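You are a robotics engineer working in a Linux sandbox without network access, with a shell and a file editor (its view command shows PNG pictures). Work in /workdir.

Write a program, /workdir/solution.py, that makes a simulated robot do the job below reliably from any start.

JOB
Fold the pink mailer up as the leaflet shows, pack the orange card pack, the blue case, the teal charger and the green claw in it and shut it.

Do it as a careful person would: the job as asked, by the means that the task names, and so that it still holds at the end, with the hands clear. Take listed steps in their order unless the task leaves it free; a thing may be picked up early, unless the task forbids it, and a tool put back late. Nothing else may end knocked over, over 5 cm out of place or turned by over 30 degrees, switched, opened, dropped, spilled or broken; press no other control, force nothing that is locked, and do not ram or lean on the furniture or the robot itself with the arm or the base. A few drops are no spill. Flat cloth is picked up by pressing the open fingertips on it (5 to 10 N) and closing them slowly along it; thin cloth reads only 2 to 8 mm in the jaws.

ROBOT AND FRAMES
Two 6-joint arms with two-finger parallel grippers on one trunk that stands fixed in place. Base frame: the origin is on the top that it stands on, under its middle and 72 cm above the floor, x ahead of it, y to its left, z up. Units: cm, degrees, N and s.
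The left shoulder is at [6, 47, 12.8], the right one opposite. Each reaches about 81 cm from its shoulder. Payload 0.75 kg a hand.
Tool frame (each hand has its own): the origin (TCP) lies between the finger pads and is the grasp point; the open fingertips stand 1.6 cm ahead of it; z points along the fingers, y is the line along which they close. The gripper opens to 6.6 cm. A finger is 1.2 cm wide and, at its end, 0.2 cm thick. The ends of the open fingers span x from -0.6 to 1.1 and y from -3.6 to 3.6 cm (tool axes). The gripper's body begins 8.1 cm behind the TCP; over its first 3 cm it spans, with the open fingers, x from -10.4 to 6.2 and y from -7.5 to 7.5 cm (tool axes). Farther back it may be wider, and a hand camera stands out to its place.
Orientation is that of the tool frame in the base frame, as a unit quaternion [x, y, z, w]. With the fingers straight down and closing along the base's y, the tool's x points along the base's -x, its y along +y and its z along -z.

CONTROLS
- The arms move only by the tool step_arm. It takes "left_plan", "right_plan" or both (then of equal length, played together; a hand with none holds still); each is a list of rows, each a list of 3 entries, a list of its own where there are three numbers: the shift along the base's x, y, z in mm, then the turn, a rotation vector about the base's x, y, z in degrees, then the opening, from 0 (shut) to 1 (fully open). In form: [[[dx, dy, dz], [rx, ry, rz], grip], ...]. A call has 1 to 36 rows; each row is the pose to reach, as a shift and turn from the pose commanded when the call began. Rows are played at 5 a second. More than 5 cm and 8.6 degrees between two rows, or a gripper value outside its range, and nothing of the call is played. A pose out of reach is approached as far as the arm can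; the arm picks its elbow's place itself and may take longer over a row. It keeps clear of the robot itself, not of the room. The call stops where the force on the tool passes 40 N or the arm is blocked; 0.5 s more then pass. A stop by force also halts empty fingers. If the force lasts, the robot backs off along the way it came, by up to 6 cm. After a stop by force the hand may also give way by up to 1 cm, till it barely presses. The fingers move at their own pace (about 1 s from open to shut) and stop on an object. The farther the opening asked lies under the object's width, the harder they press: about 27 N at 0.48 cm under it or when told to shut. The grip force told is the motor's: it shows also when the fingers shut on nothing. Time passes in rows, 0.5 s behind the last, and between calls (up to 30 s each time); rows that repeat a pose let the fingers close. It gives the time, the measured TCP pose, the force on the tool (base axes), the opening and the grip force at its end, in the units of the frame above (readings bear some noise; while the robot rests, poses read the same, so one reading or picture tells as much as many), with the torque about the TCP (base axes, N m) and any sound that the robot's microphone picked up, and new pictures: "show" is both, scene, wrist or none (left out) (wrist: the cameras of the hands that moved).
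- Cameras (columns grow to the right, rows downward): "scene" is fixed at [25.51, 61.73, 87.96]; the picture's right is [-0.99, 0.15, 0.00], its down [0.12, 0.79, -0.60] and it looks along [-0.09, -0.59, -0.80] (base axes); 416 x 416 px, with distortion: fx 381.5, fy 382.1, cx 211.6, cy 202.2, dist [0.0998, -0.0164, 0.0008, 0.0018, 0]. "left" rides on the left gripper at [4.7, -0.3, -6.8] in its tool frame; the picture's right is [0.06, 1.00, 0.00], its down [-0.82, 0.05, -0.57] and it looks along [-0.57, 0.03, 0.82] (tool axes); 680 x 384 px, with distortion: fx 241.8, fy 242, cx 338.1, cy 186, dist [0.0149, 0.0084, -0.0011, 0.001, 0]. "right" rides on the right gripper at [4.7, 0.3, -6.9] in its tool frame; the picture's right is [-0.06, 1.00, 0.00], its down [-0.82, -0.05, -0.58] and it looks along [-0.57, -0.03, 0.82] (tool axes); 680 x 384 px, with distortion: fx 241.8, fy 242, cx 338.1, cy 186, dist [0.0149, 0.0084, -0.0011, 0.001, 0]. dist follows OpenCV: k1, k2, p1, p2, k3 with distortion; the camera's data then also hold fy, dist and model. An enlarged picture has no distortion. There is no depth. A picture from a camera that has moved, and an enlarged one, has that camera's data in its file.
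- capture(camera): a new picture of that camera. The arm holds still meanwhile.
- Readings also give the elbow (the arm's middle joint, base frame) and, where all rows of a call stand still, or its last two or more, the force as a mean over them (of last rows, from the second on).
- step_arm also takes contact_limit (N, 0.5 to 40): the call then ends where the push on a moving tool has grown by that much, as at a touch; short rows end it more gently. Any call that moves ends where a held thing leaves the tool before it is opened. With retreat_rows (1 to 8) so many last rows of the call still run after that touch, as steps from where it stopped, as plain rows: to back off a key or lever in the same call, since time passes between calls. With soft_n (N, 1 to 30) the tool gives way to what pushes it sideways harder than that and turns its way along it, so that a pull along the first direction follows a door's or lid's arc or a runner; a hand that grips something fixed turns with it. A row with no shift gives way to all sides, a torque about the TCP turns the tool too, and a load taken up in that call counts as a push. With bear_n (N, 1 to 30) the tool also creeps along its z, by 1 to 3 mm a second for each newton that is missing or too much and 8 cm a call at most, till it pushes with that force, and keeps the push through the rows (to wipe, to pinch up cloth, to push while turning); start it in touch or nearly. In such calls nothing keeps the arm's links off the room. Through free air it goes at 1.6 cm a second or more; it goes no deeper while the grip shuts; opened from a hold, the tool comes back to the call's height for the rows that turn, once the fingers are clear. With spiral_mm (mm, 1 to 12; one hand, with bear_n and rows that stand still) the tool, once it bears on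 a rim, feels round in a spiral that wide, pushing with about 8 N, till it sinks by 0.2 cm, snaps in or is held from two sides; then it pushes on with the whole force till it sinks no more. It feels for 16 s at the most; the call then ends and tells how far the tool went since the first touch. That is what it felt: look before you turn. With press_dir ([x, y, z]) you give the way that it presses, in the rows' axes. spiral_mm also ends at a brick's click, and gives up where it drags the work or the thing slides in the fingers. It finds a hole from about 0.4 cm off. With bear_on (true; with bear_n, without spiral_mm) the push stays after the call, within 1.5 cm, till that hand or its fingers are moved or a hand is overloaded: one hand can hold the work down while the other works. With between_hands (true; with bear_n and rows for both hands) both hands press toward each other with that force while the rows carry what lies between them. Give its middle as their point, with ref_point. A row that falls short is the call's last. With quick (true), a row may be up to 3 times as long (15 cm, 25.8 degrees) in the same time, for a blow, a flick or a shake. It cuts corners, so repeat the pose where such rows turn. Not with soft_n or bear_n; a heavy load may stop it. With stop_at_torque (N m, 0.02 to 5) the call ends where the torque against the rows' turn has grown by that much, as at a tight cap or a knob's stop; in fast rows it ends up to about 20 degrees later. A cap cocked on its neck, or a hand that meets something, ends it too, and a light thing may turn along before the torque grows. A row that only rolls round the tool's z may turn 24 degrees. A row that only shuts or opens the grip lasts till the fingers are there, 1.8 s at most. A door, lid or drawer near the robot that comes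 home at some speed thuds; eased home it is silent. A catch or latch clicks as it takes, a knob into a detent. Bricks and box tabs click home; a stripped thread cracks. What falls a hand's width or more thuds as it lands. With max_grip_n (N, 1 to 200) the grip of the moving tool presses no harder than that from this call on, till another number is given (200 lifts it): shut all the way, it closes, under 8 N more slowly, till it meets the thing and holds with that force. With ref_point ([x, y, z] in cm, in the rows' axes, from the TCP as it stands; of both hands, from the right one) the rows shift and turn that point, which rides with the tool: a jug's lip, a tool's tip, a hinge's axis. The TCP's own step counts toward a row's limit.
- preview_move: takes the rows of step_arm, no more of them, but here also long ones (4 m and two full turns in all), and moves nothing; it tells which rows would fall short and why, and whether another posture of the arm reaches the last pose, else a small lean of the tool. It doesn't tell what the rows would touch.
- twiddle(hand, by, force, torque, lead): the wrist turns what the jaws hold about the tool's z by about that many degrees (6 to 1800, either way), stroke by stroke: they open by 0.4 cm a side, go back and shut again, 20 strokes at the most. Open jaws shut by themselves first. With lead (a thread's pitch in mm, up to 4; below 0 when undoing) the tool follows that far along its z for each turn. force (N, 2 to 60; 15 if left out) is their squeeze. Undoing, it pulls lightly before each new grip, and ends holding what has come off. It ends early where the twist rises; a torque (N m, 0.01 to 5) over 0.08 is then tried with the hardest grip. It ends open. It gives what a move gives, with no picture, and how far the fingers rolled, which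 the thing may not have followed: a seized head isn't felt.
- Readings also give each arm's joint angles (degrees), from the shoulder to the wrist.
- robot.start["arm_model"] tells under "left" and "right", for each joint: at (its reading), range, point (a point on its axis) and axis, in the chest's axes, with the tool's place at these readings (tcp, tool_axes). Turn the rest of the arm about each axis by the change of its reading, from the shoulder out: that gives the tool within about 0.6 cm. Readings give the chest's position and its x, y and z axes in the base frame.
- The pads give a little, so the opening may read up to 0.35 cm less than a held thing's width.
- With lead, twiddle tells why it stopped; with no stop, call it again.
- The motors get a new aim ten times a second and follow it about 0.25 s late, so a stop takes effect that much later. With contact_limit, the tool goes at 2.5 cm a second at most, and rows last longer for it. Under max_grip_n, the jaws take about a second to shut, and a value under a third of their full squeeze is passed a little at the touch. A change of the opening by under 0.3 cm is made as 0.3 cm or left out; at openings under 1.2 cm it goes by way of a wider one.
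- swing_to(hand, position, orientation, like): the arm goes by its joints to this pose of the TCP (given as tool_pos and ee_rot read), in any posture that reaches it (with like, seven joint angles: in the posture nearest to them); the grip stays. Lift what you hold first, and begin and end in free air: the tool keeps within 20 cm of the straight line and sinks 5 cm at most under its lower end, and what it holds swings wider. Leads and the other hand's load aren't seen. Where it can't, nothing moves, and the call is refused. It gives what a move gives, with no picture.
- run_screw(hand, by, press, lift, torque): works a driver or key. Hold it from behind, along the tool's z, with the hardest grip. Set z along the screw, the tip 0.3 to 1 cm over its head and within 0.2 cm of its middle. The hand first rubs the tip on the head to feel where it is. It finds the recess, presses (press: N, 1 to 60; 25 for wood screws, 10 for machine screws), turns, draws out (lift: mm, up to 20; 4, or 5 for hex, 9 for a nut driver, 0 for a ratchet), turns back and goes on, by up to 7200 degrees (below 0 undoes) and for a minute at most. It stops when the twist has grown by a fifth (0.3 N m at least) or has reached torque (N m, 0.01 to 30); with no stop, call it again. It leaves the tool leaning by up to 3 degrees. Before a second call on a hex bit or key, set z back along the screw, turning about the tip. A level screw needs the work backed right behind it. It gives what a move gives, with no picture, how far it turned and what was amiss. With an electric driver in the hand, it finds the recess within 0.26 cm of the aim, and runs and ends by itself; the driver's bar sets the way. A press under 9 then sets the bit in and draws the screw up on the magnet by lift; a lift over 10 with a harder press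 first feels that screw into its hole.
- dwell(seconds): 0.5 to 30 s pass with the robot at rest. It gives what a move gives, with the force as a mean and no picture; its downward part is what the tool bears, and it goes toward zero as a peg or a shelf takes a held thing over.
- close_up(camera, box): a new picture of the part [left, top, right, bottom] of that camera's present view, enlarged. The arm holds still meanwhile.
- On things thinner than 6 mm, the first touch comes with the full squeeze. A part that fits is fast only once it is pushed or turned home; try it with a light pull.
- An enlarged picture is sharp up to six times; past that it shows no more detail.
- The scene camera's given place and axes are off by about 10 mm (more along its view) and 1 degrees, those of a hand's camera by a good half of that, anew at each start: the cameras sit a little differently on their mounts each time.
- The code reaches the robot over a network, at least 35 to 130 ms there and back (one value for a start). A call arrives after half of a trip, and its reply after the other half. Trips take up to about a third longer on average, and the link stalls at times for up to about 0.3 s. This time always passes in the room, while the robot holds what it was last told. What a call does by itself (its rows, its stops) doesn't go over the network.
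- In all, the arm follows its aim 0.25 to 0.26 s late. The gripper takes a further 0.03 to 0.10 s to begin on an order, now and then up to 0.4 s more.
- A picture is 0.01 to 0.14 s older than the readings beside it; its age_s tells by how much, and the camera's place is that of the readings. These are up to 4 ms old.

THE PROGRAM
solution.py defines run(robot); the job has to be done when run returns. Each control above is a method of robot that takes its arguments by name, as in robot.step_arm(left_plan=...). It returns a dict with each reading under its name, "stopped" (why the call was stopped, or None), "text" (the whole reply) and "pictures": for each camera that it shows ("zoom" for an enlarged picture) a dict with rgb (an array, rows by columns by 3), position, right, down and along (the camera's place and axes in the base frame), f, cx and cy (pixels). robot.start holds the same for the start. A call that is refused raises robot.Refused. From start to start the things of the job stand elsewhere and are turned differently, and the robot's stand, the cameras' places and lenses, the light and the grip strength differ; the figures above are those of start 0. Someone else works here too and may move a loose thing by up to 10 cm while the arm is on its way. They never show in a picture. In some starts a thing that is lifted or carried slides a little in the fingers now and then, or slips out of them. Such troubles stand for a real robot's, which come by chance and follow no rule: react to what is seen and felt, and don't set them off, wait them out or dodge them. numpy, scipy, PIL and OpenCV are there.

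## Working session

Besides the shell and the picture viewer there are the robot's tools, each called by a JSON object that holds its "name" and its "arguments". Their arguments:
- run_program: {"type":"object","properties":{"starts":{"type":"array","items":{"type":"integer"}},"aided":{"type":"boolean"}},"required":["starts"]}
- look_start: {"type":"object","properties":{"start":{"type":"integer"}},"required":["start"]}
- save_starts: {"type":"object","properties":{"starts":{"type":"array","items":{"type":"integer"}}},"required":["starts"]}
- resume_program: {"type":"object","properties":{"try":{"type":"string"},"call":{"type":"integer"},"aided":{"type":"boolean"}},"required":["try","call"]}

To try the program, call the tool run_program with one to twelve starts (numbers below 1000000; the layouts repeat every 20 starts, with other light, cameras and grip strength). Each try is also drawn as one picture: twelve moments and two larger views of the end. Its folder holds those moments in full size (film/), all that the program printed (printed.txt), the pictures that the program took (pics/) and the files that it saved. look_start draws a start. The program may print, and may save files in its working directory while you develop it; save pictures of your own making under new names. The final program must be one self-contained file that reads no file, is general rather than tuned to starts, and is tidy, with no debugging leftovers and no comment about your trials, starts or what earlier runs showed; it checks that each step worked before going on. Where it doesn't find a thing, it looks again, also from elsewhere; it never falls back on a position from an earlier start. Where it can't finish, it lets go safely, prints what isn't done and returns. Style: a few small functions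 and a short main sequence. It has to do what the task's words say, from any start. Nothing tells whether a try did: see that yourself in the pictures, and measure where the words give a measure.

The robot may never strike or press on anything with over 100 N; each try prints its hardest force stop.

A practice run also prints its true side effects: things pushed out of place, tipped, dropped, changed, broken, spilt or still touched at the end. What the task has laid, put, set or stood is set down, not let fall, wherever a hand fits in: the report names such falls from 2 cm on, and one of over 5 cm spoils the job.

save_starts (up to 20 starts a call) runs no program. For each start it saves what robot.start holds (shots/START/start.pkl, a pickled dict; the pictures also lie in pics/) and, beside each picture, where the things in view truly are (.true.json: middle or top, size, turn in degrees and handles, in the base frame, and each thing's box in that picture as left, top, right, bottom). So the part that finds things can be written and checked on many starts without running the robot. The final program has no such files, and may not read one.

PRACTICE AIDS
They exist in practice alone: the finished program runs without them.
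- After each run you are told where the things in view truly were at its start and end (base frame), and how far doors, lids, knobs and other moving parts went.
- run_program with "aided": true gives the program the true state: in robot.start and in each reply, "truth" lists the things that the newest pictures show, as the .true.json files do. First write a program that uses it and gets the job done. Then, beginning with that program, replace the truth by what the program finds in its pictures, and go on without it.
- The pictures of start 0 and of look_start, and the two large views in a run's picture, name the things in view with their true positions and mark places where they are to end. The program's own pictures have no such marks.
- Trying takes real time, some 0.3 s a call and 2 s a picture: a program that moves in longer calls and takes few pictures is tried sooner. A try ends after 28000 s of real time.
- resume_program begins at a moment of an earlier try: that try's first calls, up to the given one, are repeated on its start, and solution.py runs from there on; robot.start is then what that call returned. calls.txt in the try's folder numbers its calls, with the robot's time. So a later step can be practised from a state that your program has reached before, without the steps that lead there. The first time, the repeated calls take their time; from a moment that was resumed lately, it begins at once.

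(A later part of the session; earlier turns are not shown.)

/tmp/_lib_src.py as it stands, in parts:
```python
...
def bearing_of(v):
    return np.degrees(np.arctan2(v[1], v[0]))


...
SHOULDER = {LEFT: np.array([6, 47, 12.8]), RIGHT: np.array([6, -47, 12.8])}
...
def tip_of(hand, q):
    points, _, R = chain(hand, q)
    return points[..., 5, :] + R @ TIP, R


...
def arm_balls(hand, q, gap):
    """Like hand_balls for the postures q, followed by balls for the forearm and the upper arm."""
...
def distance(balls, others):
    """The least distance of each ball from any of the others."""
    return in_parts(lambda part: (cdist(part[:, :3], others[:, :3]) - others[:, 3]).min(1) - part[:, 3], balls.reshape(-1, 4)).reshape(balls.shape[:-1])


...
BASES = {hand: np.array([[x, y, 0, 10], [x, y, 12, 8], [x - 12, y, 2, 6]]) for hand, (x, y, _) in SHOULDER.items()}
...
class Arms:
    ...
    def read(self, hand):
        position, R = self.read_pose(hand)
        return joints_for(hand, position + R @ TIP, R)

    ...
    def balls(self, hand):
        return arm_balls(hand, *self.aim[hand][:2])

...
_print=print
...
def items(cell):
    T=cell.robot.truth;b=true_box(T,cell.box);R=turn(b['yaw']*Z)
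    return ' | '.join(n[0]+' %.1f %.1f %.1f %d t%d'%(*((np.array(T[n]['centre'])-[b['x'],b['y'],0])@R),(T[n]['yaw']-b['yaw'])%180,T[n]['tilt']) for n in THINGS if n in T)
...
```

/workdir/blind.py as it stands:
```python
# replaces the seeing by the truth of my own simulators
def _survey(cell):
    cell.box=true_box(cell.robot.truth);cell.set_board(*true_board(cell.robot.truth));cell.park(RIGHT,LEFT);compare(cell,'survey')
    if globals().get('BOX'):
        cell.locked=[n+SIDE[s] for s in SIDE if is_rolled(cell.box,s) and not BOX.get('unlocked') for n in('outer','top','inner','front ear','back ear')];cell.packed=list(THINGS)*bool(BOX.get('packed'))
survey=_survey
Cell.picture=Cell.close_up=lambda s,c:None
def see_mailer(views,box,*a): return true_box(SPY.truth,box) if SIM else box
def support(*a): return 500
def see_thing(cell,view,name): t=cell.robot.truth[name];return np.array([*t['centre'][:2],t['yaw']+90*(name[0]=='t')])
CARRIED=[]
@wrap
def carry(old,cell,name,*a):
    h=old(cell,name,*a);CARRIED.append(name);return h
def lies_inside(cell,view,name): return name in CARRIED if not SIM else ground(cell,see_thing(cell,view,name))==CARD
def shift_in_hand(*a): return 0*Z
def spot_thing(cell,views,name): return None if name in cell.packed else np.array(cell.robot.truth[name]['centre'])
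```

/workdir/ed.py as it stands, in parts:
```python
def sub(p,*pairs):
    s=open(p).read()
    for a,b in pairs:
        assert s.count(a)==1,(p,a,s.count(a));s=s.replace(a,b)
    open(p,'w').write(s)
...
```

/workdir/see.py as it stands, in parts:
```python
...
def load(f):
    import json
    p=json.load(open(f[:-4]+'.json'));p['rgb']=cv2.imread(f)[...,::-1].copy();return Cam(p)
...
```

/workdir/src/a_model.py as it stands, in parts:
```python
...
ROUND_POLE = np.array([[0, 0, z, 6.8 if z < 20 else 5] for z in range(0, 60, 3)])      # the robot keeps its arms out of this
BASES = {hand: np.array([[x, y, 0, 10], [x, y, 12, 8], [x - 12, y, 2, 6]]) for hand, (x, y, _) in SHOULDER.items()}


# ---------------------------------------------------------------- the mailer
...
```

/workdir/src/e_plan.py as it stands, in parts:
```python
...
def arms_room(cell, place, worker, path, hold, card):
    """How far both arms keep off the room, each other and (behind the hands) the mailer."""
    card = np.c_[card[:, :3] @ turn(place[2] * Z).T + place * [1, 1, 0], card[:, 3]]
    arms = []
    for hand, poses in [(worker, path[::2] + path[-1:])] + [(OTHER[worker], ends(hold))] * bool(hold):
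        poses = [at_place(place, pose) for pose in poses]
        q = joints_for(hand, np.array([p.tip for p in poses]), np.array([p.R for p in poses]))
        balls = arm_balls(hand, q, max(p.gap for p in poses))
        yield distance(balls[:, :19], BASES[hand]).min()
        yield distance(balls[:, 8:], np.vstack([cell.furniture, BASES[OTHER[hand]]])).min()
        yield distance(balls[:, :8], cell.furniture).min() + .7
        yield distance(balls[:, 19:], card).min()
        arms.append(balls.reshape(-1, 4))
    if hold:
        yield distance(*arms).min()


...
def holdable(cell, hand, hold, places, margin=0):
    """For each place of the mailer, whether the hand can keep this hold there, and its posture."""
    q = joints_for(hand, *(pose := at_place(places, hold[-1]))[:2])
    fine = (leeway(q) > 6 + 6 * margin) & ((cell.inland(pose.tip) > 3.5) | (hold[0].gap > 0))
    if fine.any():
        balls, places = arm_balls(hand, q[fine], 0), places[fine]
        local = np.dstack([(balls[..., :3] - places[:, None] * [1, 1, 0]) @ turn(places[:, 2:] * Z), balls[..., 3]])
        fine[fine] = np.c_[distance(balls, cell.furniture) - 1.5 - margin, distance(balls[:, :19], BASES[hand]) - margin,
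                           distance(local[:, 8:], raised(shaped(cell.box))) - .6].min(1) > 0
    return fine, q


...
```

```bash
cd /workdir && cat src/g_pack.py; cat fk.sh; cat e0.py; cat e11.py; cat build.py
```

```text
# ---------------------------------------------------------------- the things

# Size, how much its edges are rounded off, hue and its tolerance, how high above its foot the fingertips take it, and
# its x in the mailer. Fingers cannot go down close to a wall, so to make room for the next thing they go down
# between the things at one x and push them apart, ending at another x and this wide.
Thing = namedtuple('Thing', 'size chamfer hue tolerance grip x spread')
THINGS = {'orange card pack': Thing((8.5, 5.2, 2), 0, 25, 15, .45, -4.1, None),
          'blue case': Thing((10.5, 3.9, 2), .4, 222, 20, .45, 4.7, (.65, .65, OPEN)),
          'teal charger': Thing((4, 3.4, 2.2), .25, 176, 20, .55, -.4, (3, 2.35, 3.3)),
          'green claw': Thing((8, 3.7, 3.5), .9, 125, 28, 2, 2.35, None)}
BOARD, PACKED_Y = .6, .3
PACKING_TOOLS = [pointing(bearing, tilt) for bearing in (-90, 90) for tilt in (0, 8, -8, 16, -16)]


def coloured(view, name):
    hue, saturation, value = view.hsv
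    return (abs(hue - THINGS[name].hue) < THINGS[name].tolerance) & (saturation > .36) & (value > 24)


def spot_board(views):
    """The place of the dark board that the things lie on, or None."""
    def shape(points):
        beyond = np.maximum(abs(points[..., 0]) - 16, abs(points[..., 1]) - 8)
        return np.select([beyond < -2, beyond < 0, beyond < 1.5], [.3, 1, -1.3])

    grid, maps = table_grid((-15, -60), (70, 60), .5, BOARD), []
    for view in views:
        pixels, value = view.pixels(grid), view.hsv[2]
        white = np.percentile(sample(value, pixels)[view.shows(pixels)], 85) if view.shows(pixels).any() else 1
        thing = np.any([coloured(view, name) for name in THINGS], 0)
        score = np.select([thing, view.is_pink | (value > .62 * white), value > .22 * white], [2, -1, 1])
        maps.append(sample(score, pixels))
    place, worth = best_match(np.sum(maps, 0) / (np.count_nonzero(maps, 0) + .3), grid, shape, 20, range(0, 180, 2))
    return place if worth > .5 else None


def spot_thing(cell, views, name):
    """The rough place of a thing on the table, or None."""
    grid = table_grid((-10, -60), (70, 60), .5, 2)
    votes = sum(cv2.blur(sample(coloured(view, name), view.pixels(grid)), (7, 7)) for view in views)
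    votes = (votes - cv2.blur(votes, (31, 31))) * (cell.inland(grid) > 1)
    best = (votes / (1 + np.linalg.norm(grid - cell.board * [1, 1, 0], axis=-1) / 40)).argmax()
    return grid.reshape(-1, 3)[best] if votes.flat[best] > .4 else None


def fit_thing(view, name, near, placing, guesses):
    """The numbers x for which a block of the thing's size, with the axes and middle placing(x), fills the thing's outline; or None.
    Part of the thing may be hidden, so the block may reach beyond the outline in some directions."""
    def errors(x):
        R, middle = placing(x)
        beyond = ((view.pixels(corners @ R.T + middle) @ directions).max(0) - extent) / scale
        return np.where(beyond > 0, .3 * np.tanh(beyond / .3) * in_picture, beyond)

    size, chamfer = THINGS[name][:2]
    corners = np.array([corner * (size - chamfer * cut) for corner in product((-.5, .5), repeat=3) for cut in 2 - 2 * np.eye(3)])
    directions = np.array([cos(np.arange(0, 360, 10)), sin(np.arange(0, 360, 10))])
    scale = view.scale(near)
    pixels = np.argwhere(cv2.morphologyEx(np.uint8(coloured(view, name)), cv2.MORPH_OPEN, np.ones((3, 3))))[:, ::-1]
    pixels = pixels[np.linalg.norm(pixels - view.pixels(near), axis=1) < (size[0] + 1) * scale]
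    if len(pixels) < .3 * size[0] * size[1] * scale ** 2:
        return None
    chroma = (view.hsv[1] * view.hsv[2])[pixels[:, 1], pixels[:, 0]]
    pixels = pixels[chroma > .3 * np.percentile(chroma, 70)]        # without its glow on what is near
    extent = (pixels @ directions).max(0)
    in_picture = (pixels[~view.shows(pixels)] @ directions).max(0, initial=-np.inf) < extent - 3
    best = min((least_squares(errors, guess, loss='soft_l1', f_scale=.2, x_scale=[1, 1, 15]) for guess in guesses), key=lambda fit: fit.cost)
    return best.x if best.fun.min() > -1 and (in_picture & (abs(best.fun) < .22)).sum() > max(5, .4 * in_picture.sum()) else None


def ground(cell, place):
    """The height of what a thing at this place lies on."""
    def within(middle, half):
        return (abs(((place - middle) @ turn(middle[2] * Z))[:2]) < half).all()

    return BOARD if within(cell.board, (16, 8)) else CARD if within(place_of(cell.box), (OUTER_X, WALL_Y)) else 0


def see_thing(cell, view, name):
    """The place (x, y, yaw) of a thing that lies in view, or None."""
    def placing(place):
        return turn(place[2] * Z), [*place[:2], ground(cell, near) + THINGS[name].size[2] / 2]

    near = spot_thing(cell, [view], name)
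    return None if near is None else fit_thing(view, name, near, placing, [[*near[:2], yaw] for yaw in range(10, 180, 30)])


def lies_inside(cell, view, name):
    grid = table_grid((-9.5, -6), (9.6, 6.1), .25, 2) @ turn(cell.box['yaw'] * Z).T + place_of(cell.box) * [1, 1, 0]
    return sample(coloured(view, name), view.pixels(grid)).sum() * .25 ** 2 > 4


def find_thing(cell, name):
    """Look for a thing around the board and the mailer, from several sides. Gives its place (None in the mailer) and the view."""
    for attempt, share in product(range(3), (0, 1, .5)):
        target = (cell.board + share * (place_of(cell.box) - cell.board)) * [1, 1, 0]
        hand = min(HANDS, key=lambda hand: np.linalg.norm(target - SHOULDER[hand]))
        cell.park(OTHER[hand])
        watch(cell, hand, target, attempt=attempt + len(cell.setbacks))
        view = cell.picture(hand)
        if lies_inside(cell, view, name):
            return None, view
        if (found := see_thing(cell, view, name)) is not None:
            return found, view
    raise Failed(f'the {name} is nowhere to be seen')


def setting_down(name, R, shift=0 * Z):
    """The poses over and at a thing's place in the mailer, if it hangs shifted from its proper place in the fingers."""
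    thing = THINGS[name]
    return [Pose([thing.x, PACKED_Y, CARD + thing.grip + height] - shift, R, thing.size[1] - 1.5) for height in (10, 3, 0)]


def lower(arms, hand, pose):
    """Feel the way down to a pose. Gives the height above it at which something is in the way, or 0."""
    for height in 3.6, 2.7, 1.8, .9, 0:
        arms.follow(hand, [pose._replace(tip=pose.tip + height * Z, step=.7 if height > 3 else .3)])
        if (reached := arms.pose(hand).tip[2] - pose.tip[2]) > height + .55:
            return reached
    return 0


def making_room(start, end, width):
    def stroke(arms, hand, path):
        arms.follow(hand, [path[-1]._replace(gap=0)] if lower(arms, hand, path[0]) > 1 else path[1:])

    return Work([[Pose(np.array([x, PACKED_Y, z]), R, gap, step=.1 if z < 1 else STEADY)
                  for x, z, gap in [(start, 10, 0), (start, .9, 0), *[(end, .9, width)] * 4, (end, 1.9, width - 1.5), (end, 10, width - 1.5)]]
                 for R in PACKING_TOOLS], stroke=stroke)


def shift_in_hand(cell, hand, name):
    """How far a thing that is held over the mailer has slid in the fingers, in the mailer's axes."""
    def placing(x):
        return R @ turn(x[2] * X) @ turn(90 * Z), middle + R @ [0, *x[:2]]

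    R, middle = turn(cell.box['yaw'] * Z), cell.arms.pose(hand).tip + (THINGS[name].size[2] / 2 - THINGS[name].grip) * Z
    found = fit_thing(cell.picture(hand), name, middle, placing, [[.1, .1, tilt] for tilt in (-30, 5, 30)])
    return 0 * Z if found is None else np.array([0, np.clip(found[0], -2, 2), np.clip(found[1] + .3, -1.5, 0)])


def picking_up(cell, hand, name, place, R):
    """The easier of two paths that pick a thing up so that it can be set down with the tool axes R, and its strain."""
    (_, width, height), grip = THINGS[name].size, THINGS[name].grip + .6 * (1 + R[2, 2])
    tip, wide, held = (ground(cell, place) + grip) * Z, min(OPEN, width + 2.2), width - 1.5
    path = [Pose(tip - 9 * R[:, 2], R, OPEN), Pose(tip + (height + .7 - grip) * R[:, 2] / R[2, 2], R, wide), Pose(tip, R, wide, step=CREEP)]
    path += [Pose(tip, R, wide)] + [Pose(tip, R, held)] * 4
    places = place + [[0, 0, 90], [0, 0, -90]]
    costs = strain(cell, hand, path, places)
    path = [at_place(places[costs.argmin()], pose) for pose in path]
    away = .9 * unit((path[-1].tip - SHOULDER[hand]) * [1, 1, 0]) * (distance(swept(path), BASES[hand]).min() < 9)
    return path + [Pose(path[-1].tip + away + up * Z, path[-1].R, held, step=step) for up, step in ((.6, .3), (3, SLOW), (7, STEADY))], costs.min()


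def pick_up(cell, hand, name, place, R):
    """Come down on the thing in two stages, with a look at each in case it has been moved; then take it."""
    cell.park(OTHER[hand])
    stage = 0
    for _ in range(9):
        path, cost = picking_up(cell, hand, name, place, R)
        if cost == np.inf:
            break
        if stage == 2:
            cell.arms.follow(hand, path[1:])
            if is_loaded(cell, hand):
                return path
            break
        cell.travel(hand, path[0])
        cell.arms.follow(hand, path[1:1 + stage])
        if (seen := see_thing(cell, cell.picture(hand), name)) is None:
            break
        seen[2] -= 180 * np.round((seen[2] - place[2]) / 180)
        if (abs((seen - place) @ turn(place[2] * Z)) > [(2, 2, 17), (1.5, .8, 17)][stage]).any():
            cell.arms.follow(hand, path[:1])
            place, stage = seen, 0
        else:
            place, stage = (seen, place)[stage], stage + 1
    raise Failed(f'the {name} could not be picked up')


def is_loaded(cell, hand):
    return cell.arms.pose(hand).gap > 1.5 and cell.arms.reading[hand + '_grasp_force'] > 3


def put_down(cell, hand, path):
    """Set down what the hand holds by going backward along a path that would pick it up."""
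    now = cell.arms.aimed(hand)
    cell.arms.follow(hand, [Pose(now.tip + max(0, 10 - now.tip[2]) * Z, now.R, now.gap, step=SLOW)])
    cell.travel(hand, path[-1], load=True)
    cell.arms.follow(hand, [pose._replace(step=.3) for pose in path[:2:-1]] + path[3:4] * 3 + path[1::-1])


def low_parts(hand, paths):
    """Balls for those parts of an arm that cannot pass over the open lid as it picks a thing up on these paths."""
    balls = np.vstack([arm_balls(hand, joints_for(hand, *path[2][:2]), OPEN) for path in paths])
    return balls[balls[:, 2] - balls[:, 3] < END['tuck'] - WALL_Y + 1]


def bring_nearer(cell, name, place, view):
    """With a leaning hand, take a thing that an upright one cannot reach to a free part of the board."""
    def cost(hand, tilt, where):
        path, effort = picking_up(cell, hand, name, where, pointing(90, tilt))
        return effort + abs(tilt) / 100 + 3 * (distance(swept(path), card).min() < 1)

    card = box_balls(cell.box)
    others = [spot for other in THINGS if other != name and (spot := spot_thing(cell, [view], other)) is not None]
    goals = [cell.board + turn(cell.board[2] * Z) @ [x, 0, yaw] for x in range(-12, 13, 3) for yaw in (60, 90, 120)]
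    options = [(cost(hand, tilt, place) + cost(hand, tilt, goal) + min(cost(next_hand, 0, goal) for next_hand in HANDS), hand, tilt, goal)
               for goal in goals if all(np.linalg.norm((goal - spot)[:2]) > 8 for spot in others)
               for hand, tilt in product(HANDS, range(-40, 57, 8)) if cost(hand, tilt, place) < np.inf]
    total, hand, tilt, goal = min(options, key=lambda option: option[0], default=[np.inf] * 4)
    if total == np.inf:
        raise Failed(f'the {name} is out of reach')
    paths = [picking_up(cell, hand, name, where, pointing(90, tilt))[0] for where in (place, goal)]
    work = packing_work(cell, name, goal) or Work([setting_down(name, R) for R in PACKING_TOOLS])
    arrange(cell, work._replace(spared=low_parts(hand, paths)))
    pick_up(cell, hand, name, place, pointing(90, tilt))
    put_down(cell, hand, paths[1])


def packing_work(cell, name, place):
    """The work of setting the thing down for the hand that has it easier, or None if it is hard for both."""
    best = 1.7 + len(cell.setbacks), None
    for hand in HANDS:
        picks = [(*picking_up(cell, hand, name, place, R), R) for R in PACKING_TOOLS]
        costs = [effort + 3 * (1 + R[2, 2]) for _, effort, R in picks]
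        if min(costs) < best[0]:
            picks = [pick for pick, cost in zip(picks, costs) if cost < min(costs) + .4]
            work = Work([setting_down(name, R) for *_, R in picks], hands=[hand], spared=low_parts(hand, [path for path, *_ in picks]))
            best = min(best, (min(costs) + difficulty(cell, work) / 3, work), key=lambda option: option[0])
    return best[1]


def carry(cell, name, place, work):
    """Take a thing to its place in the mailer. It may come to lie on another, as long as the lid will still shut."""
    plan, (_, width, height) = arrange(cell, work), THINGS[name].size
    hand, R = plan.worker, plan.path[0].R
    picked = pick_up(cell, hand, name, place, R)
    try:
        cell.travel(hand, on_box(cell, plan.path)[0], load=True)
        glance(cell)
        if not is_loaded(cell, hand):
            raise Failed(f'the {name} has slipped out')
        shift = shift_in_hand(cell, hand, name)
        for x in THINGS[name].x, 0, 4, -4:
            over, _, down = on_box(cell, setting_down(name, R, shift + (THINGS[name].x - x) * X))
            cell.arms.follow(hand, [over])
            if (above := lower(cell.arms, hand, down)) + height < 5.9:
                break
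            cell.arms.follow(hand, [over])
        else:
            raise Failed(f'the {name} does not go down in the mailer')
    except Failed:
        if is_loaded(cell, hand):
            put_down(cell, hand, picked)
        raise
    cell.arms.follow(hand, [Pose(down.tip + (above + up) * Z, down.R, gap, step=SLOW)
                            for up, gap in [(0, down.gap), *[(0, width + .8)] * 4, (height + .8, width + .8)]] + [over._replace(gap=width + .8)])
    return hand


def pack(cell, name):
    place, view = find_thing(cell, name)
    if place is not None and packing_work(cell, name, place) is None:
        bring_nearer(cell, name, place, view)
        place, view = find_thing(cell, name)
    if place is not None and (work := packing_work(cell, name, place)):
        view = cell.picture(carry(cell, name, place, work))
    if lies_inside(cell, view, name):
        cell.packed.append(name)
    look(cell)
#!/bin/bash
export OMP_NUM_THREADS=1 OPENBLAS_NUM_THREADS=1
printf '%s\n' "$@" | xargs -P2 -n1 python3 /workdir/fake.py 2>&1 | grep -v ^Stopped | sort -n

def _job(robot):
    cell=Cell(robot);cell.park(RIGHT,LEFT);A=cell.arms;rng=np.random.default_rng(0);out=[]
    while len(out)<260:
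        a=rng.uniform(0,95);R=pointing(a+180+rng.uniform(-110,110),rng.uniform(0,70),rng.choice([0,180,90,-90]));z=rng.uniform(3,14)
        tips=np.array([SHOULDER[RIGHT]*[1,1,0]+[r*cos(a),r*sin(a),z] for r in np.arange(26,9,-.7)])
        q=joints_for(RIGHT,tips,np.array([R]*len(tips)));good=(leeway(q)>0).cumprod().sum()
        if good<12 or hand_balls(tips[0],R,4)[:,2].min()<2: continue
        rows=[[(10*(t-R@TIP-A.sent[RIGHT][0])).tolist(),turn_of(R@A.sent[RIGHT][1].T).tolist(),.6] for t in tips[:good]]
        try: text=robot.r.preview_move(right_plan=rows)['text']
        except robot.Refused as e: text='refused '+str(e)
        out.append((q[:good],text))
    pickle.dump(out,open('probe.pkl','wb'))
"""python3 build.py [exp.py [run.start mark]]  -> solution.py (no args: final program)"""
import sys,glob,pickle,base64
src=''.join(open(f).read() for f in sorted(glob.glob('/workdir/src/*.py')))
def rundir(a):
    if a=='-': return sorted(glob.glob('/workdir/runs/*'))[-1]
    n,*s=a.split('.');return sorted(glob.glob(f'/workdir/runs/{int(n):03d}_*'+(f'start{s[0]}' if s else '')))[0]
if __name__=='__main__':
    if len(sys.argv)>1:
        st=''
        if len(sys.argv)>2:
            d=rundir(sys.argv[2]);b=pickle.load(open(d+'/marks.pkl','rb'))[sys.argv[3]];st=base64.b64encode(b).decode();print(d,'call',pickle.loads(b)['n'])
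        src+=open('dev.py').read()+f'\nSTATE={st!r}\n'+open(sys.argv[1]).read()
    open('solution.py','w').write(src);compile(src,'solution.py','exec')
```

```bash
cd /workdir && cat an12.py; cat fake.py; cat dev.py
```

```text
"""error of the command base after stops"""
exec(open('/workdir/lib.py').read())
A=Arms.__new__(Arms)
for d in sorted(glob.glob(f'runs/0{sys.argv[1]}_start*')):
    L=[e for e in pickle.load(open(d+'/log.pkl','rb')) if 'aim' in e and 'left_tool_pos' in e]
    for i,e in enumerate(L):
        if e['stopped'] and sys.argv[2] in e['stopped']:
            k=next(j for j in range(i,len(L)) if L[j]['call']=='swing_to')-1;o=''
            for h in sorted(HANDS,key=lambda h:h not in e['stopped']):
                A.reading=e;A.offset=e['offset'];A.aim={h:Posture(A.read(h)+A.offset[h],0)};A.heading={h:np.zeros(6)};sag=A.command(h,A.aim[h])[0]-e[h+'_tool_pos'];p0=A.pose(h).tip
                A.reading=L[k];err=A.pose(h).tip-tip_of(h,L[k]['aim'][h][0])[0]
                if np.linalg.norm(A.pose(h).tip-p0)>3: o+=f' {h[0]} sag {sag.round(1)} err {err.round(1)}'
            _print(d[-2:],e['n'],o)
"""python3 fake.py starts: the whole program on a robot that just goes where it is told"""
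exec(open('/workdir/lib.py').read());exec(open('/workdir/blind.py').read())
import os
SIM=False;STATE=''
def FAKE(cell,path):
    n=[n for n in THINGS if n not in cell.packed][0];cell.robot.truth[n].update(centre=list(path[3].tip),yaw=bearing_of(path[3].R[:,1])+90*(n[0]!='t'))
class Fake:
    class Refused(Exception): pass
    def __init__(s,start):
        s.start=pickle.load(open(f'/workdir/shots/{start%20}/start.pkl','rb'))
        s.start['truth']=[t for c in('scene','left','right') for t in json.load(open(f'/workdir/shots/{start%20}/pics/000_{c}.true.json'))['things']]
        s.cmd={h:(np.array(s.start[h+'_tool_pos']),Rotation.from_quat(s.start[h+'_ee_rot']).as_matrix()) for h in HANDS};s.grip={h:1 for h in HANDS};s.t=0
    def reply(s,heard=None):
        r=dict(stopped=None,clock=s.t,text='',heard=heard)
        for h in HANDS: r.update({h+'_tool_pos':s.cmd[h][0],h+'_ee_rot':Rotation.from_matrix(s.cmd[h][1]).as_quat(),h+'_finger_gap':max(.3,s.grip[h]*OPEN),h+'_grasp_force':20*(s.grip[h]<.7),h+'_joint angles':[0]*7,h+'_wrist_force':[0,0,0]})
        return r
    def step_arm(s,**kw):
        for h in HANDS:
            if h+'_plan' in kw: p,r,s.grip[h]=kw[h+'_plan'][-1];s.cmd[h]=s.cmd[h][0]+np.array(p)/10,turn(r)@s.cmd[h][1];n=len(kw[h+'_plan'])
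        s.t+=.6+.2*n;return s.reply('click, click' if kw.get('max_grip_n')==8 else None)
    def swing_to(s,hand,position,orientation,like): s.cmd[hand]=np.array(position),Rotation.from_quat(orientation).as_matrix();return s.reply()
if __name__=='__main__':
  for st in sys.argv[1:]:
    os.makedirs(f'/workdir/sim/f{st}',exist_ok=True);os.chdir(f'/workdir/sim/f{st}');t=time.time();r=Fake(int(st));run(r);o=''
    for l in SPY.notes:
        w=l.split()[1:]
        if w[0]=='==': o+=' '+short(' '.join(w[1:-1]).split(' the ')[-1])+':'
        if w[0]=='slide': o+='[%s]'%' '.join(w[1:])
        if w[0]=='way' and float(w[2])<.5: o+='~'+w[2]
        if w[0]=='put': o+='{%s}'%' '.join(w[1:])
        if w[0]=='plan': o+=w[2]+w[1][:3]
        if w[0]=='!!': o+='<'+' '.join(w[1:]).split(': ')[-1][:22]+'>'
        if w[0]=='survey': o+='(%s)'%' '.join(w[1:4])
    _print(st,o,'| %d calls %.0f s, cpu %.0f'%(SPY.n,r.t,time.time()-t),flush=True)


# ======== development harness (not in the final program)
import pickle, base64, sys, time, traceback
np.set_printoptions(precision=2, suppress=True, linewidth=200)
class Spy:
    def __init__(s, robot, n=0):
        s.r=robot; s.start=robot.start; s.Refused=robot.Refused; s.log=[]; s.n=n; s.tag=''; s.cell=None; s.marks={}
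        s.truth={t['name']:t for t in robot.start.get('truth',[])}
        s.log.append(s.strip('start',robot.start))
    def strip(s,name,r):
        e={k:v for k,v in r.items() if k!='pictures'}
        e.update(call=name,n=s.n,tag=s.tag,pictures={c:{k:v for k,v in p.items() if k!='rgb'} for c,p in (r.get('pictures') or {}).items()})
        if s.cell:
            e['aim']={h:tuple(s.cell.arms.aim[h]) for h in HANDS}; e['offset']=dict(s.cell.arms.offset); e['box']=dict(s.cell.box or {}); e['mounts']=dict(s.cell.mounts)
        return e
    def __getattr__(s,name):
        def call(**kw):
            r=getattr(s.r,name)(**kw); s.n+=1
            for t in r.get('truth',[]): s.truth[t['name']]=t
            s.log.append(s.strip(name,r)); return r
        return call
TRUE={'front':'front wall','back':'back wall','lid':'lid','tuck':'tuck flap'}
for _n,_s in(('+','right'),('-','left')):
    TRUE.update({'outer'+_n:_s+' outer wall','top'+_n:_s+' wall top','inner'+_n:_s+' inner wall','front ear'+_n:_s+' front ear','back ear'+_n:_s+' back ear','wing'+_n:_s+' lid wing'})
def true_box(truth,box=None):
    m=truth['pink mailer']; b=dict(box or flat_box(0,0,0),x=m['centre'][0],y=m['centre'][1],yaw=m['yaw'])
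    b['tipped']=m.get('tilt',0)*(m.get('tilt',0)>10)
    if box: b['yaw']+=180*round((box['yaw']-b['yaw'])/180)
    b.update({k:truth['pink mailer '+v]['now'] for k,v in TRUE.items() if 'pink mailer '+v in truth}); return b
def tag(cell,t): cell.robot.tag=t
def note(cell,*a): cell.robot.notes.append(' '.join(map(str,(cell.robot.n,*a))))
def mark(cell):
    a={k:v for k,v in vars(cell.arms).items() if k not in('robot','reading')}; a['aim']={h:tuple(v) for h,v in a['aim'].items()}
    a['reading']={k:v for k,v in cell.arms.reading.items() if k not in('pictures','truth','text')}
    c={k:v for k,v in vars(cell).items() if k not in('robot','arms','scene','furniture')}
    cell.robot.marks[str(cell.robot.n)]=pickle.dumps(dict(n=cell.robot.n,arms=a,cell=c,scene=cell.robot.scene_meta,truth=cell.robot.truth))
_job,_init=run,Cell.__init__
def _resumed_init(cell,spy):
    st=spy.state
    if st:
        cell.arms=Arms.__new__(Arms); vars(cell.arms).update(clicks=0,last_moved=LEFT,adrift=False); vars(cell).update(unsure=[],locked=[],packed=[])
        cell.white=dict.fromkeys([*HANDS,'scene'],1); vars(cell).update(st['cell'],setbacks=[]); cell.box.setdefault('tipped',0); vars(cell.arms).update(st['arms'])
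        cell.arms.aim={h:Posture(*v) for h,v in cell.arms.aim.items()}; cell.robot=cell.arms.robot=spy; spy.scene_meta=st['scene']
        cell.scene=View(dict(st['scene'],rgb=np.zeros((416,416,3))),'scene',cell.arms); spy.truth={**st['truth'],**spy.truth}
        cell.set_board(*(cell.board if hasattr(cell,'board') else true_board(spy.truth)))
    else:
        spy.scene_meta=spy.log[0]['pictures']['scene']; _init(cell,spy)
    spy.cell=cell
Cell.__init__=_resumed_init
def run(robot):
    st=pickle.loads(base64.b64decode(STATE)) if STATE else None
    spy=Spy(robot,st['n'] if st else 0);spy.state=st;spy.notes=[];spy.op='';globals()['SPY']=spy
    try: _job(spy)
    except Enough: pass
    except Exception as e:
        print(' < '.join(f'{f.name}:{f.lineno}' for f in traceback.extract_tb(e.__traceback__)[::-1][:5]),repr(e)[:300])
    finally:
        pickle.dump(spy.log,open('log.pkl','wb')); pickle.dump(spy.marks,open('marks.pkl','wb')); open('notes.txt','w').write('\n'.join(spy.notes)+'\n')
class Enough(Exception): pass
_print=print
def print(*a,**k):
    if 'SPY' in globals() and not globals().get('LOUD'):
        SPY.notes.append(' '.join(map(str,(SPY.n,'!!',*a))))
        if not str(a[0]).startswith('Stopped') and ' < ' not in str(a[0]): return
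    _print(*a,**k)
def true_board(truth):
    b=truth['small work board'];d=np.array(truth['teal charger']['centre'])-truth['orange card pack']['centre'];yaw=b['yaw']-90
    return b['centre'][0],b['centre'][1],yaw+(180 if d@turn(yaw*Z)[:,0]<0 else 0)
def short(n): return ''.join(w[0] for w in n.split())+(n[-1] if n[-1] in '+-' else n[1:2])
def items(cell):
    T=cell.robot.truth;b=true_box(T,cell.box);R=turn(b['yaw']*Z)
    return ' | '.join(n[0]+' %.1f %.1f %.1f %d t%d'%(*((np.array(T[n]['centre'])-[b['x'],b['y'],0])@R),(T[n]['yaw']-b['yaw'])%180,T[n]['tilt']) for n in THINGS if n in T)
def wrap(f):
    old=globals()[f.__name__]
    return lambda *a,**k:f(old,*a,**k)
def compare(cell,what):
    spy=cell.robot;b=cell.box;old=vars(spy).get('old',{});spy.old=dict(b)
    if 'pink mailer' not in spy.truth: return note(cell,what,place_of(b).round(1),*[f'{short(k)}{b[k]:.0f}' for k in TRUE if abs(b[k]-old.get(k,0))>4])
    fresh={t['name'] for e in spy.log[-3:] for t in e.get('truth',[])};t=true_box(spy.truth,b)
    note(cell,what,'%.0f %.0f %.0f'%tuple(place_of(b)),'e %.1f %.1f %.0f'%tuple(place_of(b)-place_of(t)),
         *['ti%.0f(%.0f)'%(b['tipped'],t['tipped'])]*bool(b['tipped'] or t['tipped']),*[f'{short(k)}{b[k]:.0f}'+(f'({t[k]:.0f})' if 'pink mailer '+v in fresh else '(?)') for k,v in TRUE.items() if abs(b[k]-old.get(k,0))>4 or ('pink mailer '+v in fresh and abs(b[k]-t[k])>4)])
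@wrap
def survey(old,cell):
    if cell.box: return
    old(cell);compare(cell,'survey');mark(cell)
    if 'small work board' in cell.robot.truth: note(cell,'board',cell.board,np.array(true_board(cell.robot.truth)))
@wrap
def look(old,cell):
    tag(cell,'')
    try: old(cell)
    finally: compare(cell,'  look')
    mark(cell)
@wrap
def glance(old,cell):
    b=cell.box
    try: old(cell)
    finally:
        if cell.box is not b: compare(cell,'  GLANCE')
@wrap
def see_to(old,cell,step,is_done,act,**k):
    if globals().get('UNTIL') and UNTIL in step: raise Enough
    if is_done(): return
    note(cell,'==',step,'t%.0f'%cell.arms.reading['clock']);op=cell.robot.op;cell.robot.op=short(step.split(' the ')[-1])
    old(cell,step,is_done,act,**k);mark(cell);cell.robot.op=op
    if step.startswith(('pack','mak')) and 'pink mailer' in cell.robot.truth: note(cell,'  ',items(cell))
@wrap
def lock_side(old,cell,side):
    if 'outer'+SIDE[side] not in cell.locked: old(cell,side);mark(cell)
@wrap
def slide(old,cell,way):
    note(cell,'  slide','%.0f %.0f %.0f'%tuple(way[-1]));op=cell.robot.op;cell.robot.op='slide'
    try: old(cell,way)
    finally: cell.robot.op=op
@wrap
def arrange(old,cell,work):
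    p=old(cell,work)
    note(cell,'  plan %.2f'%p.cost,p.worker[0],'p',[i for i,q in enumerate(work.paths) if q is p.path],'h',[i for i,q in enumerate(work.holds) if q is p.hold]);return p
@wrap
def best_drag(old,cell,goal):
    way,holds=old(cell,goal);note(cell,'  way',len(way),'%.1f'%clear_places(cell,way,[shaped(cell.box)])[1:].min(),*[h[0] for h in holds]);return way,holds
@wrap
def put_down(old,cell,hand,path):
    note(cell,'  put',hand[0],'%.0f %.0f tilt%.0f'%(*path[3].tip[:2],np.degrees(np.arccos(-path[3].R[2,2]))));old(cell,hand,path)
    if globals().get('FAKE'): FAKE(cell,path)
_travel,_move=Cell.travel,Arms.move
def _tagged(cell,hand,*a,**k):
    tag(cell,'');_travel(cell,hand,*a,**k);tag(cell,cell.robot.op+' '+hand[0])
def _fine(arms,paths,**k):
    n=globals().get('EVERY',{}).get(arms.robot.tag[:-2],999) if len(paths)==1 else 999
    for i in range(0,len([*paths.values()][0]),n): _move(arms,{h:p[i:i+n] for h,p in paths.items()},**k)
Cell.travel,Arms.move=_tagged,_fine
```

```bash
cd /workdir && cat > an13.py <<'E'
exec(open('/workdir/lib.py').read())
P=pickle.load(open('runs/045_start65/probe.pkl','rb'))
import collections
_print(P[0][1][:600]);_print(P[1][1][:600])
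rows=[]
for q,t in P:
    m=re.search(r'[Rr]ows? (\d+)[^.]*?(meet|body)',t)
    rows.append((q,int(m[1])-1 if m else None))
_print(sum(k is not None for q,k in rows),len(rows))
for name,B in [('now',BASES[RIGHT])]+[(str((z,r)),np.vstack([BASES[RIGHT],[6,-47,z,r]])) for z,r in [(6,11),(6,12),(8,11),(8,12),(4,12),(10,11)]]:
    d=np.array([distance(arm_balls(RIGHT,q[k],4)[:19],B).min() for q,k in rows if k is not None])
    f=np.array([distance(arm_balls(RIGHT,q[-1 if k is None else max(k-1,0)],4)[:19],B).min() for q,k in rows])
    _print(name,'trip',np.percentile(d,[0,10,50,90,100]).round(1),'free',np.percentile(f,[0,10,50,90,100]).round(1))
for q,k in rows:
    if k is not None:
        b=arm_balls(RIGHT,q[k],4)[:19];d=distance(b,BASES[RIGHT])
        if d.min()>2:
            tip,R=tip_of(RIGHT,q[k]);_print(k,d.argmin(),d.min().round(1),'r',np.hypot(*(tip-SHOULDER[RIGHT])[:2]).round(1),'z',tip[2].round(1),'brg',bearing_of(tip-SHOULDER[RIGHT]).round(),R[:,2].round(2))
E
python3 an13.py | head -70
```

```text
right hand would fall short: row 1, 2, 3, 4, 5, 6, 7, 8, 9, 10, 11, 12, 13, 14, 15, 16, 17, 18, 19, 20, 21, 22, 23, 24, 25 (row 1: joint 6 at its end (1 is at the shoulder); short by 7.4 cm and 43.0 degrees; another posture of the arm reaches the last pose)
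right hand would fall short: row 15, 16, 17 (row 15: the arm would meet the robot's body; short by 0.8 cm and 0.0 degrees; no clear posture reaches the last pose from here)
159 260
now trip [-3.4 -2.   0.9  3.1  4.1] free [-3.2 -1.7  0.6  3.5  8.2]
(6, 11) trip [-3.4 -2.6 -0.3  0.7  1.2] free [-3.7 -2.2 -0.2  1.2  6. ]
(6, 12) trip [-4.3 -3.4 -1.2 -0.3  0.2] free [-4.7 -3.1 -1.1  0.2  5. ]
(8, 11) trip [-4.3 -3.5 -0.8  0.5  1.4] free [-4.9 -3.1 -1.   1.1  6. ]
(8, 12) trip [-5.3 -4.5 -1.8 -0.5  0.4] free [-5.9 -4.1 -2.   0.1  5. ]
(4, 12) trip [-3.4 -2.6 -0.6  0.3  0.9] free [-4.1 -2.2 -0.3  0.9  5.2]
(10, 11) trip [-5.4 -4.3 -1.6  0.6  2.1] free [-5.7 -3.9 -1.9  1.1  6.2]
20 2 2.2 r 12.0 z 6.4 brg 13.0 [-0.29 -0.53 -0.8 ]
19 13 3.8 r 12.7 z 7.3 brg 31.0 [-0.25 -0.31 -0.92]
17 3 3.3 r 14.1 z 6.2 brg 53.0 [ 0.32 -0.54 -0.77]
19 4 3.3 r 12.7 z 4.6 brg 52.0 [-0.25 -0.82 -0.51]
20 0 2.5 r 12.0 z 4.4 brg 62.0 [-0.74 -0.16 -0.65]
19 15 2.0 r 12.7 z 4.0 brg 55.0 [-0.59  0.13 -0.8 ]
21 4 3.6 r 11.3 z 7.3 brg 7.0 [-0.78 -0.09 -0.61]
16 3 2.7 r 14.8 z 7.6 brg 31.0 [ 0.03 -0.27 -0.96]
18 2 2.5 r 13.4 z 9.1 brg 2.0 [-0.28  0.84 -0.47]
20 0 2.4 r 12.0 z 5.7 brg 68.0 [ 0.12 -0.67 -0.73]
19 4 2.0 r 12.7 z 3.8 brg 78.0 [ 0.06 -0.55 -0.84]
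16 7 3.5 r 14.8 z 7.3 brg 15.0 [ 0.04 -0.84 -0.54]
20 5 2.5 r 12.0 z 9.5 brg 94.0 [-0.63 -0.57 -0.53]
16 12 3.0 r 14.8 z 4.7 brg 46.0 [-0.23 -0.2  -0.95]
19 4 3.7 r 12.7 z 6.7 brg 53.0 [-0.61 -0.33 -0.72]
15 2 3.8 r 15.5 z 5.9 brg 8.0 [ 0.   -0.91 -0.41]
22 0 2.0 r 10.6 z 11.5 brg 62.0 [-0.9  -0.11 -0.42]
18 4 3.2 r 13.4 z 6.0 brg 62.0 [-0.86 -0.15 -0.49]
19 0 2.9 r 12.7 z 4.9 brg 64.0 [-0.13 -0.68 -0.72]
17 3 2.1 r 14.1 z 7.2 brg 1.0 [-0.18  0.46 -0.87]
15 5 3.7 r 15.5 z 4.8 brg 41.0 [-0.56  0.46 -0.69]
20 4 2.8 r 12.0 z 5.1 brg 83.0 [ 0.22 -0.79 -0.57]
16 1 2.7 r 14.8 z 3.8 brg 16.0 [ 0.06 -0.88 -0.47]
18 4 2.4 r 13.4 z 3.8 brg 1.0 [-0.33  0.33 -0.88]
19 2 3.1 r 12.7 z 7.8 brg 81.0 [ 0.13 -0.3  -0.94]
17 3 2.5 r 14.1 z 4.9 brg 12.0 [-0.26 -0.2  -0.95]
15 2 3.1 r 15.5 z 5.2 brg 77.0 [-0.88  0.2  -0.44]
20 7 2.2 r 12.0 z 4.2 brg 56.0 [-0.67  0.1  -0.73]
18 3 2.6 r 13.4 z 6.9 brg 23.0 [-0.39  0.21 -0.9 ]
22 0 2.2 r 10.6 z 7.0 brg 41.0 [-0.93  0.05 -0.37]
16 5 3.1 r 14.8 z 3.8 brg 59.0 [-0.74  0.11 -0.67]
15 8 2.0 r 15.5 z 4.4 brg 61.0 [-0.16  0.01 -0.99]
21 4 2.0 r 11.3 z 5.5 brg 86.0 [-0.35 -0.76 -0.54]
18 7 2.5 r 13.4 z 5.8 brg 0.0 [-0.31 -0.17 -0.93]
18 0 3.4 r 13.4 z 5.1 brg 20.0 [-0.38 -0.42 -0.82]
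20 4 2.1 r 12.0 z 3.1 brg 52.0 [-0.56 -0.45 -0.7 ]
17 0 3.4 r 14.1 z 3.8 brg 34.0 [-0.38 -0.44 -0.82]
14 3 3.2 r 16.2 z 4.6 brg 17.0 [-0.21  0.87 -0.44]
18 5 4.1 r 13.4 z 7.9 brg 24.0 [-0.6   0.2  -0.77]
21 0 2.7 r 11.3 z 5.7 brg 28.0 [-0.49 -0.29 -0.82]
22 13 2.6 r 10.6 z 8.2 brg 16.0 [-0.41 -0.11 -0.91]
17 3 3.5 r 14.1 z 4.8 brg 47.0 [-0.41 -0.07 -0.91]
19 6 3.4 r 12.7 z 6.0 brg 8.0 [-0.58  0.4  -0.71]
18 4 2.3 r 13.4 z 3.4 brg 63.0 [-0.17 -0.46 -0.87]
20 0 2.6 r 12.0 z 5.3 brg 72.0 [-0.13 -0.72 -0.68]
19 0 2.6 r 12.7 z 4.1 brg 88.0 [-0.42 -0.5  -0.76]
18 4 2.6 r 13.4 z 3.3 brg 95.0 [ 0.33 -0.42 -0.85]
18 4 3.8 r 13.4 z 4.5 brg 33.0 [-0.53 -0.65 -0.55]
22 5 2.2 r 10.6 z 8.7 brg 8.0 [-0.37  0.01 -0.93]
19 2 3.0 r 12.7 z 5.6 brg 54.0 [-0.53 -0.09 -0.84]
```

```bash
cd /workdir && python3 - <<'E'
from ed import *
sub('src/a_model.py',("for hand, (x, y, _) in SHOULDER.items()}\n","for hand, (x, y, _) in SHOULDER.items()}\nROUND_BASE = {hand: np.vstack([BASES[hand], [x, y, 4.5, 11.8]]) for hand, (x, y, _) in SHOULDER.items()}      # and its hands out of this\n"))
sub('src/d_cell.py',("distance(balls[:, :19], BASES[hand])","distance(balls[:, :19], ROUND_BASE[hand])"))
sub('src/e_plan.py',("yield distance(balls[:, :19], BASES[hand]).min()","yield distance(balls[:, :19], ROUND_BASE[hand]).min()"),("distance(balls[:, :19], BASES[hand]) - margin","distance(balls[:, :19], ROUND_BASE[hand]) - margin"))
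E
grep -n "BASES\|ROUND_BASE" src/*.py; time ./fk.sh 5 14 3 19
```

```text
src/a_model.py:152:BASES = {hand: np.array([[x, y, 0, 10], [x, y, 12, 8], [x - 12, y, 2, 6]]) for hand, (x, y, _) in SHOULDER.items()}
src/a_model.py:153:ROUND_BASE = {hand: np.vstack([BASES[hand], [x, y, 4.5, 11.8]]) for hand, (x, y, _) in SHOULDER.items()}      # and its hands out of this
src/d_cell.py:65:            return np.c_[distance(balls, obstacles), distance(balls[:, :19], ROUND_BASE[hand]), balls[..., 2] - balls[..., 3], 2.5 + leeway(track) / 2].min(1)
src/e_plan.py:78:    card, stands, others = raised(*shapes)[:, :3], np.vstack([POLE, *BASES.values()]), cell.furniture[len(ROUND_POLE):]
src/e_plan.py:154:        yield distance(balls[:, :19], ROUND_BASE[hand]).min()
src/e_plan.py:155:        yield distance(balls[:, 8:], np.vstack([cell.furniture, BASES[OTHER[hand]]])).min()
src/e_plan.py:221:        fine[fine] = np.c_[distance(balls, cell.furniture) - 1.5 - margin, distance(balls[:, :19], ROUND_BASE[hand]) - margin,
src/g_pack.py:152:    away = .9 * unit((path[-1].tip - SHOULDER[hand]) * [1, 1, 0]) * (distance(swept(path), BASES[hand]).min() < 9)
3 (18 -8 113) fr:[21 -10 153]~-2.5l0.1 fr:l0.4 be-:[21 -6 153]r0.1 be-:r0.0 be+:[15 -18 303]r0.1 be+:r0.0 ba:[21 -14 313]l0.1 fe-:[21 -10 233]l0.0 fe+:[27 -16 93]l0.0 laso: o-:r0.5[21 -10 223]l0.1l0.4[21 -2 253]l0.0l0.5[21 -2 183]l0.5l0.7[21 10 183]l0.9 laso: o+:[23 -10 83]l0.0[15 -4 53]l0.3 ocpr:[21 2 113]l0.0 bcl:l0.1 mra:l0.0 tce:l0.0 mra:l0.0 gcr:l0.0 w+:[21 -12 63]l0.3 w-:[21 -4 243][17 -3 238]l0.6 tu:[23 -19 358][22 -17 388]r0.4 li:r0.1 | 661 calls 1990 s, cpu 173
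5 (18 -19 64) fr:r0.4 fr:r0.4 be+:l0.2 be+:[18 -23 64]l0.0 be-:[24 -9 134]r0.1 be-:r0.0 ba:[26 -9 124]r1.8 fe-:[24 -11 124]r0.0 fe+:[26 -13 124]l0.0 laso: o+:l0.8[26 -13 114]l1.4 laso: o-:r0.0[24 -9 124]r0.3 ocpr:[18 1 124]l0.0 bcl:l0.0 mra:l0.0 tce:l0.1{r 36 9 tilt32}l0.0 mra:l0.0 gcr:l0.1{r 36 9 tilt32}l0.0 w+:[22 -11 64]l0.3 w-:[12 -7 234][18 5 129]r0.7 tu:[30 -19 39]r0.2 li:r0.0 | 454 calls 1330 s, cpu 152
14 (14 -19 49) fr:[16 -23 79]~0.4r0.2 fr:[20 -25 79]r0.2 be+:l0.5 be+:[18 -21 79]l0.0 be-:[24 -11 129]r0.1 be-:[24 -9 129]r0.0 ba:r1.7 fe-:[22 -11 129]r0.0 fe+:[28 -15 129]l0.0 laso: o+:[22 -21 89]l0.3[22 -15 109]l1.5 laso: o-:r0.0[22 -11 119]r0.3 ocpr:[18 1 119]l0.0 bcl:l0.0 mra:l0.0 tce:l0.0{r 36 10 tilt32}l0.0 mra:l0.0 gcr:[16 -3 99]l0.0{r 38 8 tilt32}l0.0 w+:[18 -11 59]l0.4 w-:[16 5 129]r0.7 tu:[30 -19 39]r0.2 li:r0.0 | 480 calls 1421 s, cpu 167
19 (13 -28 59) fr:[15 -18 129][18 -25 94]r0.5 fr:[16 -23 94]r0.4 be+:[24 -25 54]l0.1 be+:[18 -9 154]r0.1 be-:[18 -11 154]r0.2 be-:[24 -15 154]r0.0 ba:<no place on the table ><no place on the table >[30 -11 214]r2.0 fe-:[18 -11 134]r0.0 fe+:[44 1 234]r0.1 laso: o-:[28 -15 144]r0.4[28 -15 224]l0.2 laso: o+:[12 -13 194]r0.3[22 -9 324]r1.6r0.6[22 -13 364]r0.2r0.6[20 -15 474]l0.5 ocpr:[18 -13 594]l0.5 bcl:[18 -11 504]l0.0 mra:[14 -15 504]r0.0 tce:r0.1 mra:r0.0 gcr:[18 -9 514]l0.0 w+:[18 -15 424]l0.6 w-:<no place on the table >[20 -21 274]l0.4 tu:[34 -15 404]r0.2 li:r0.1 | 675 calls 2051 s, cpu 172
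real	5m39.791s
user	10m58.754s
sys	0m2.366s
```

```bash
cd /workdir && cat e0.py; python3 build.py e0.py && rm -rf src_v5 && cp -r src src_v5 && (nohup ./fk.sh 0 1 2 4 6 7 8 9 10 11 12 13 15 16 17 18 > fk_all.txt 2>&1 &)
```

```text
(no output)
```

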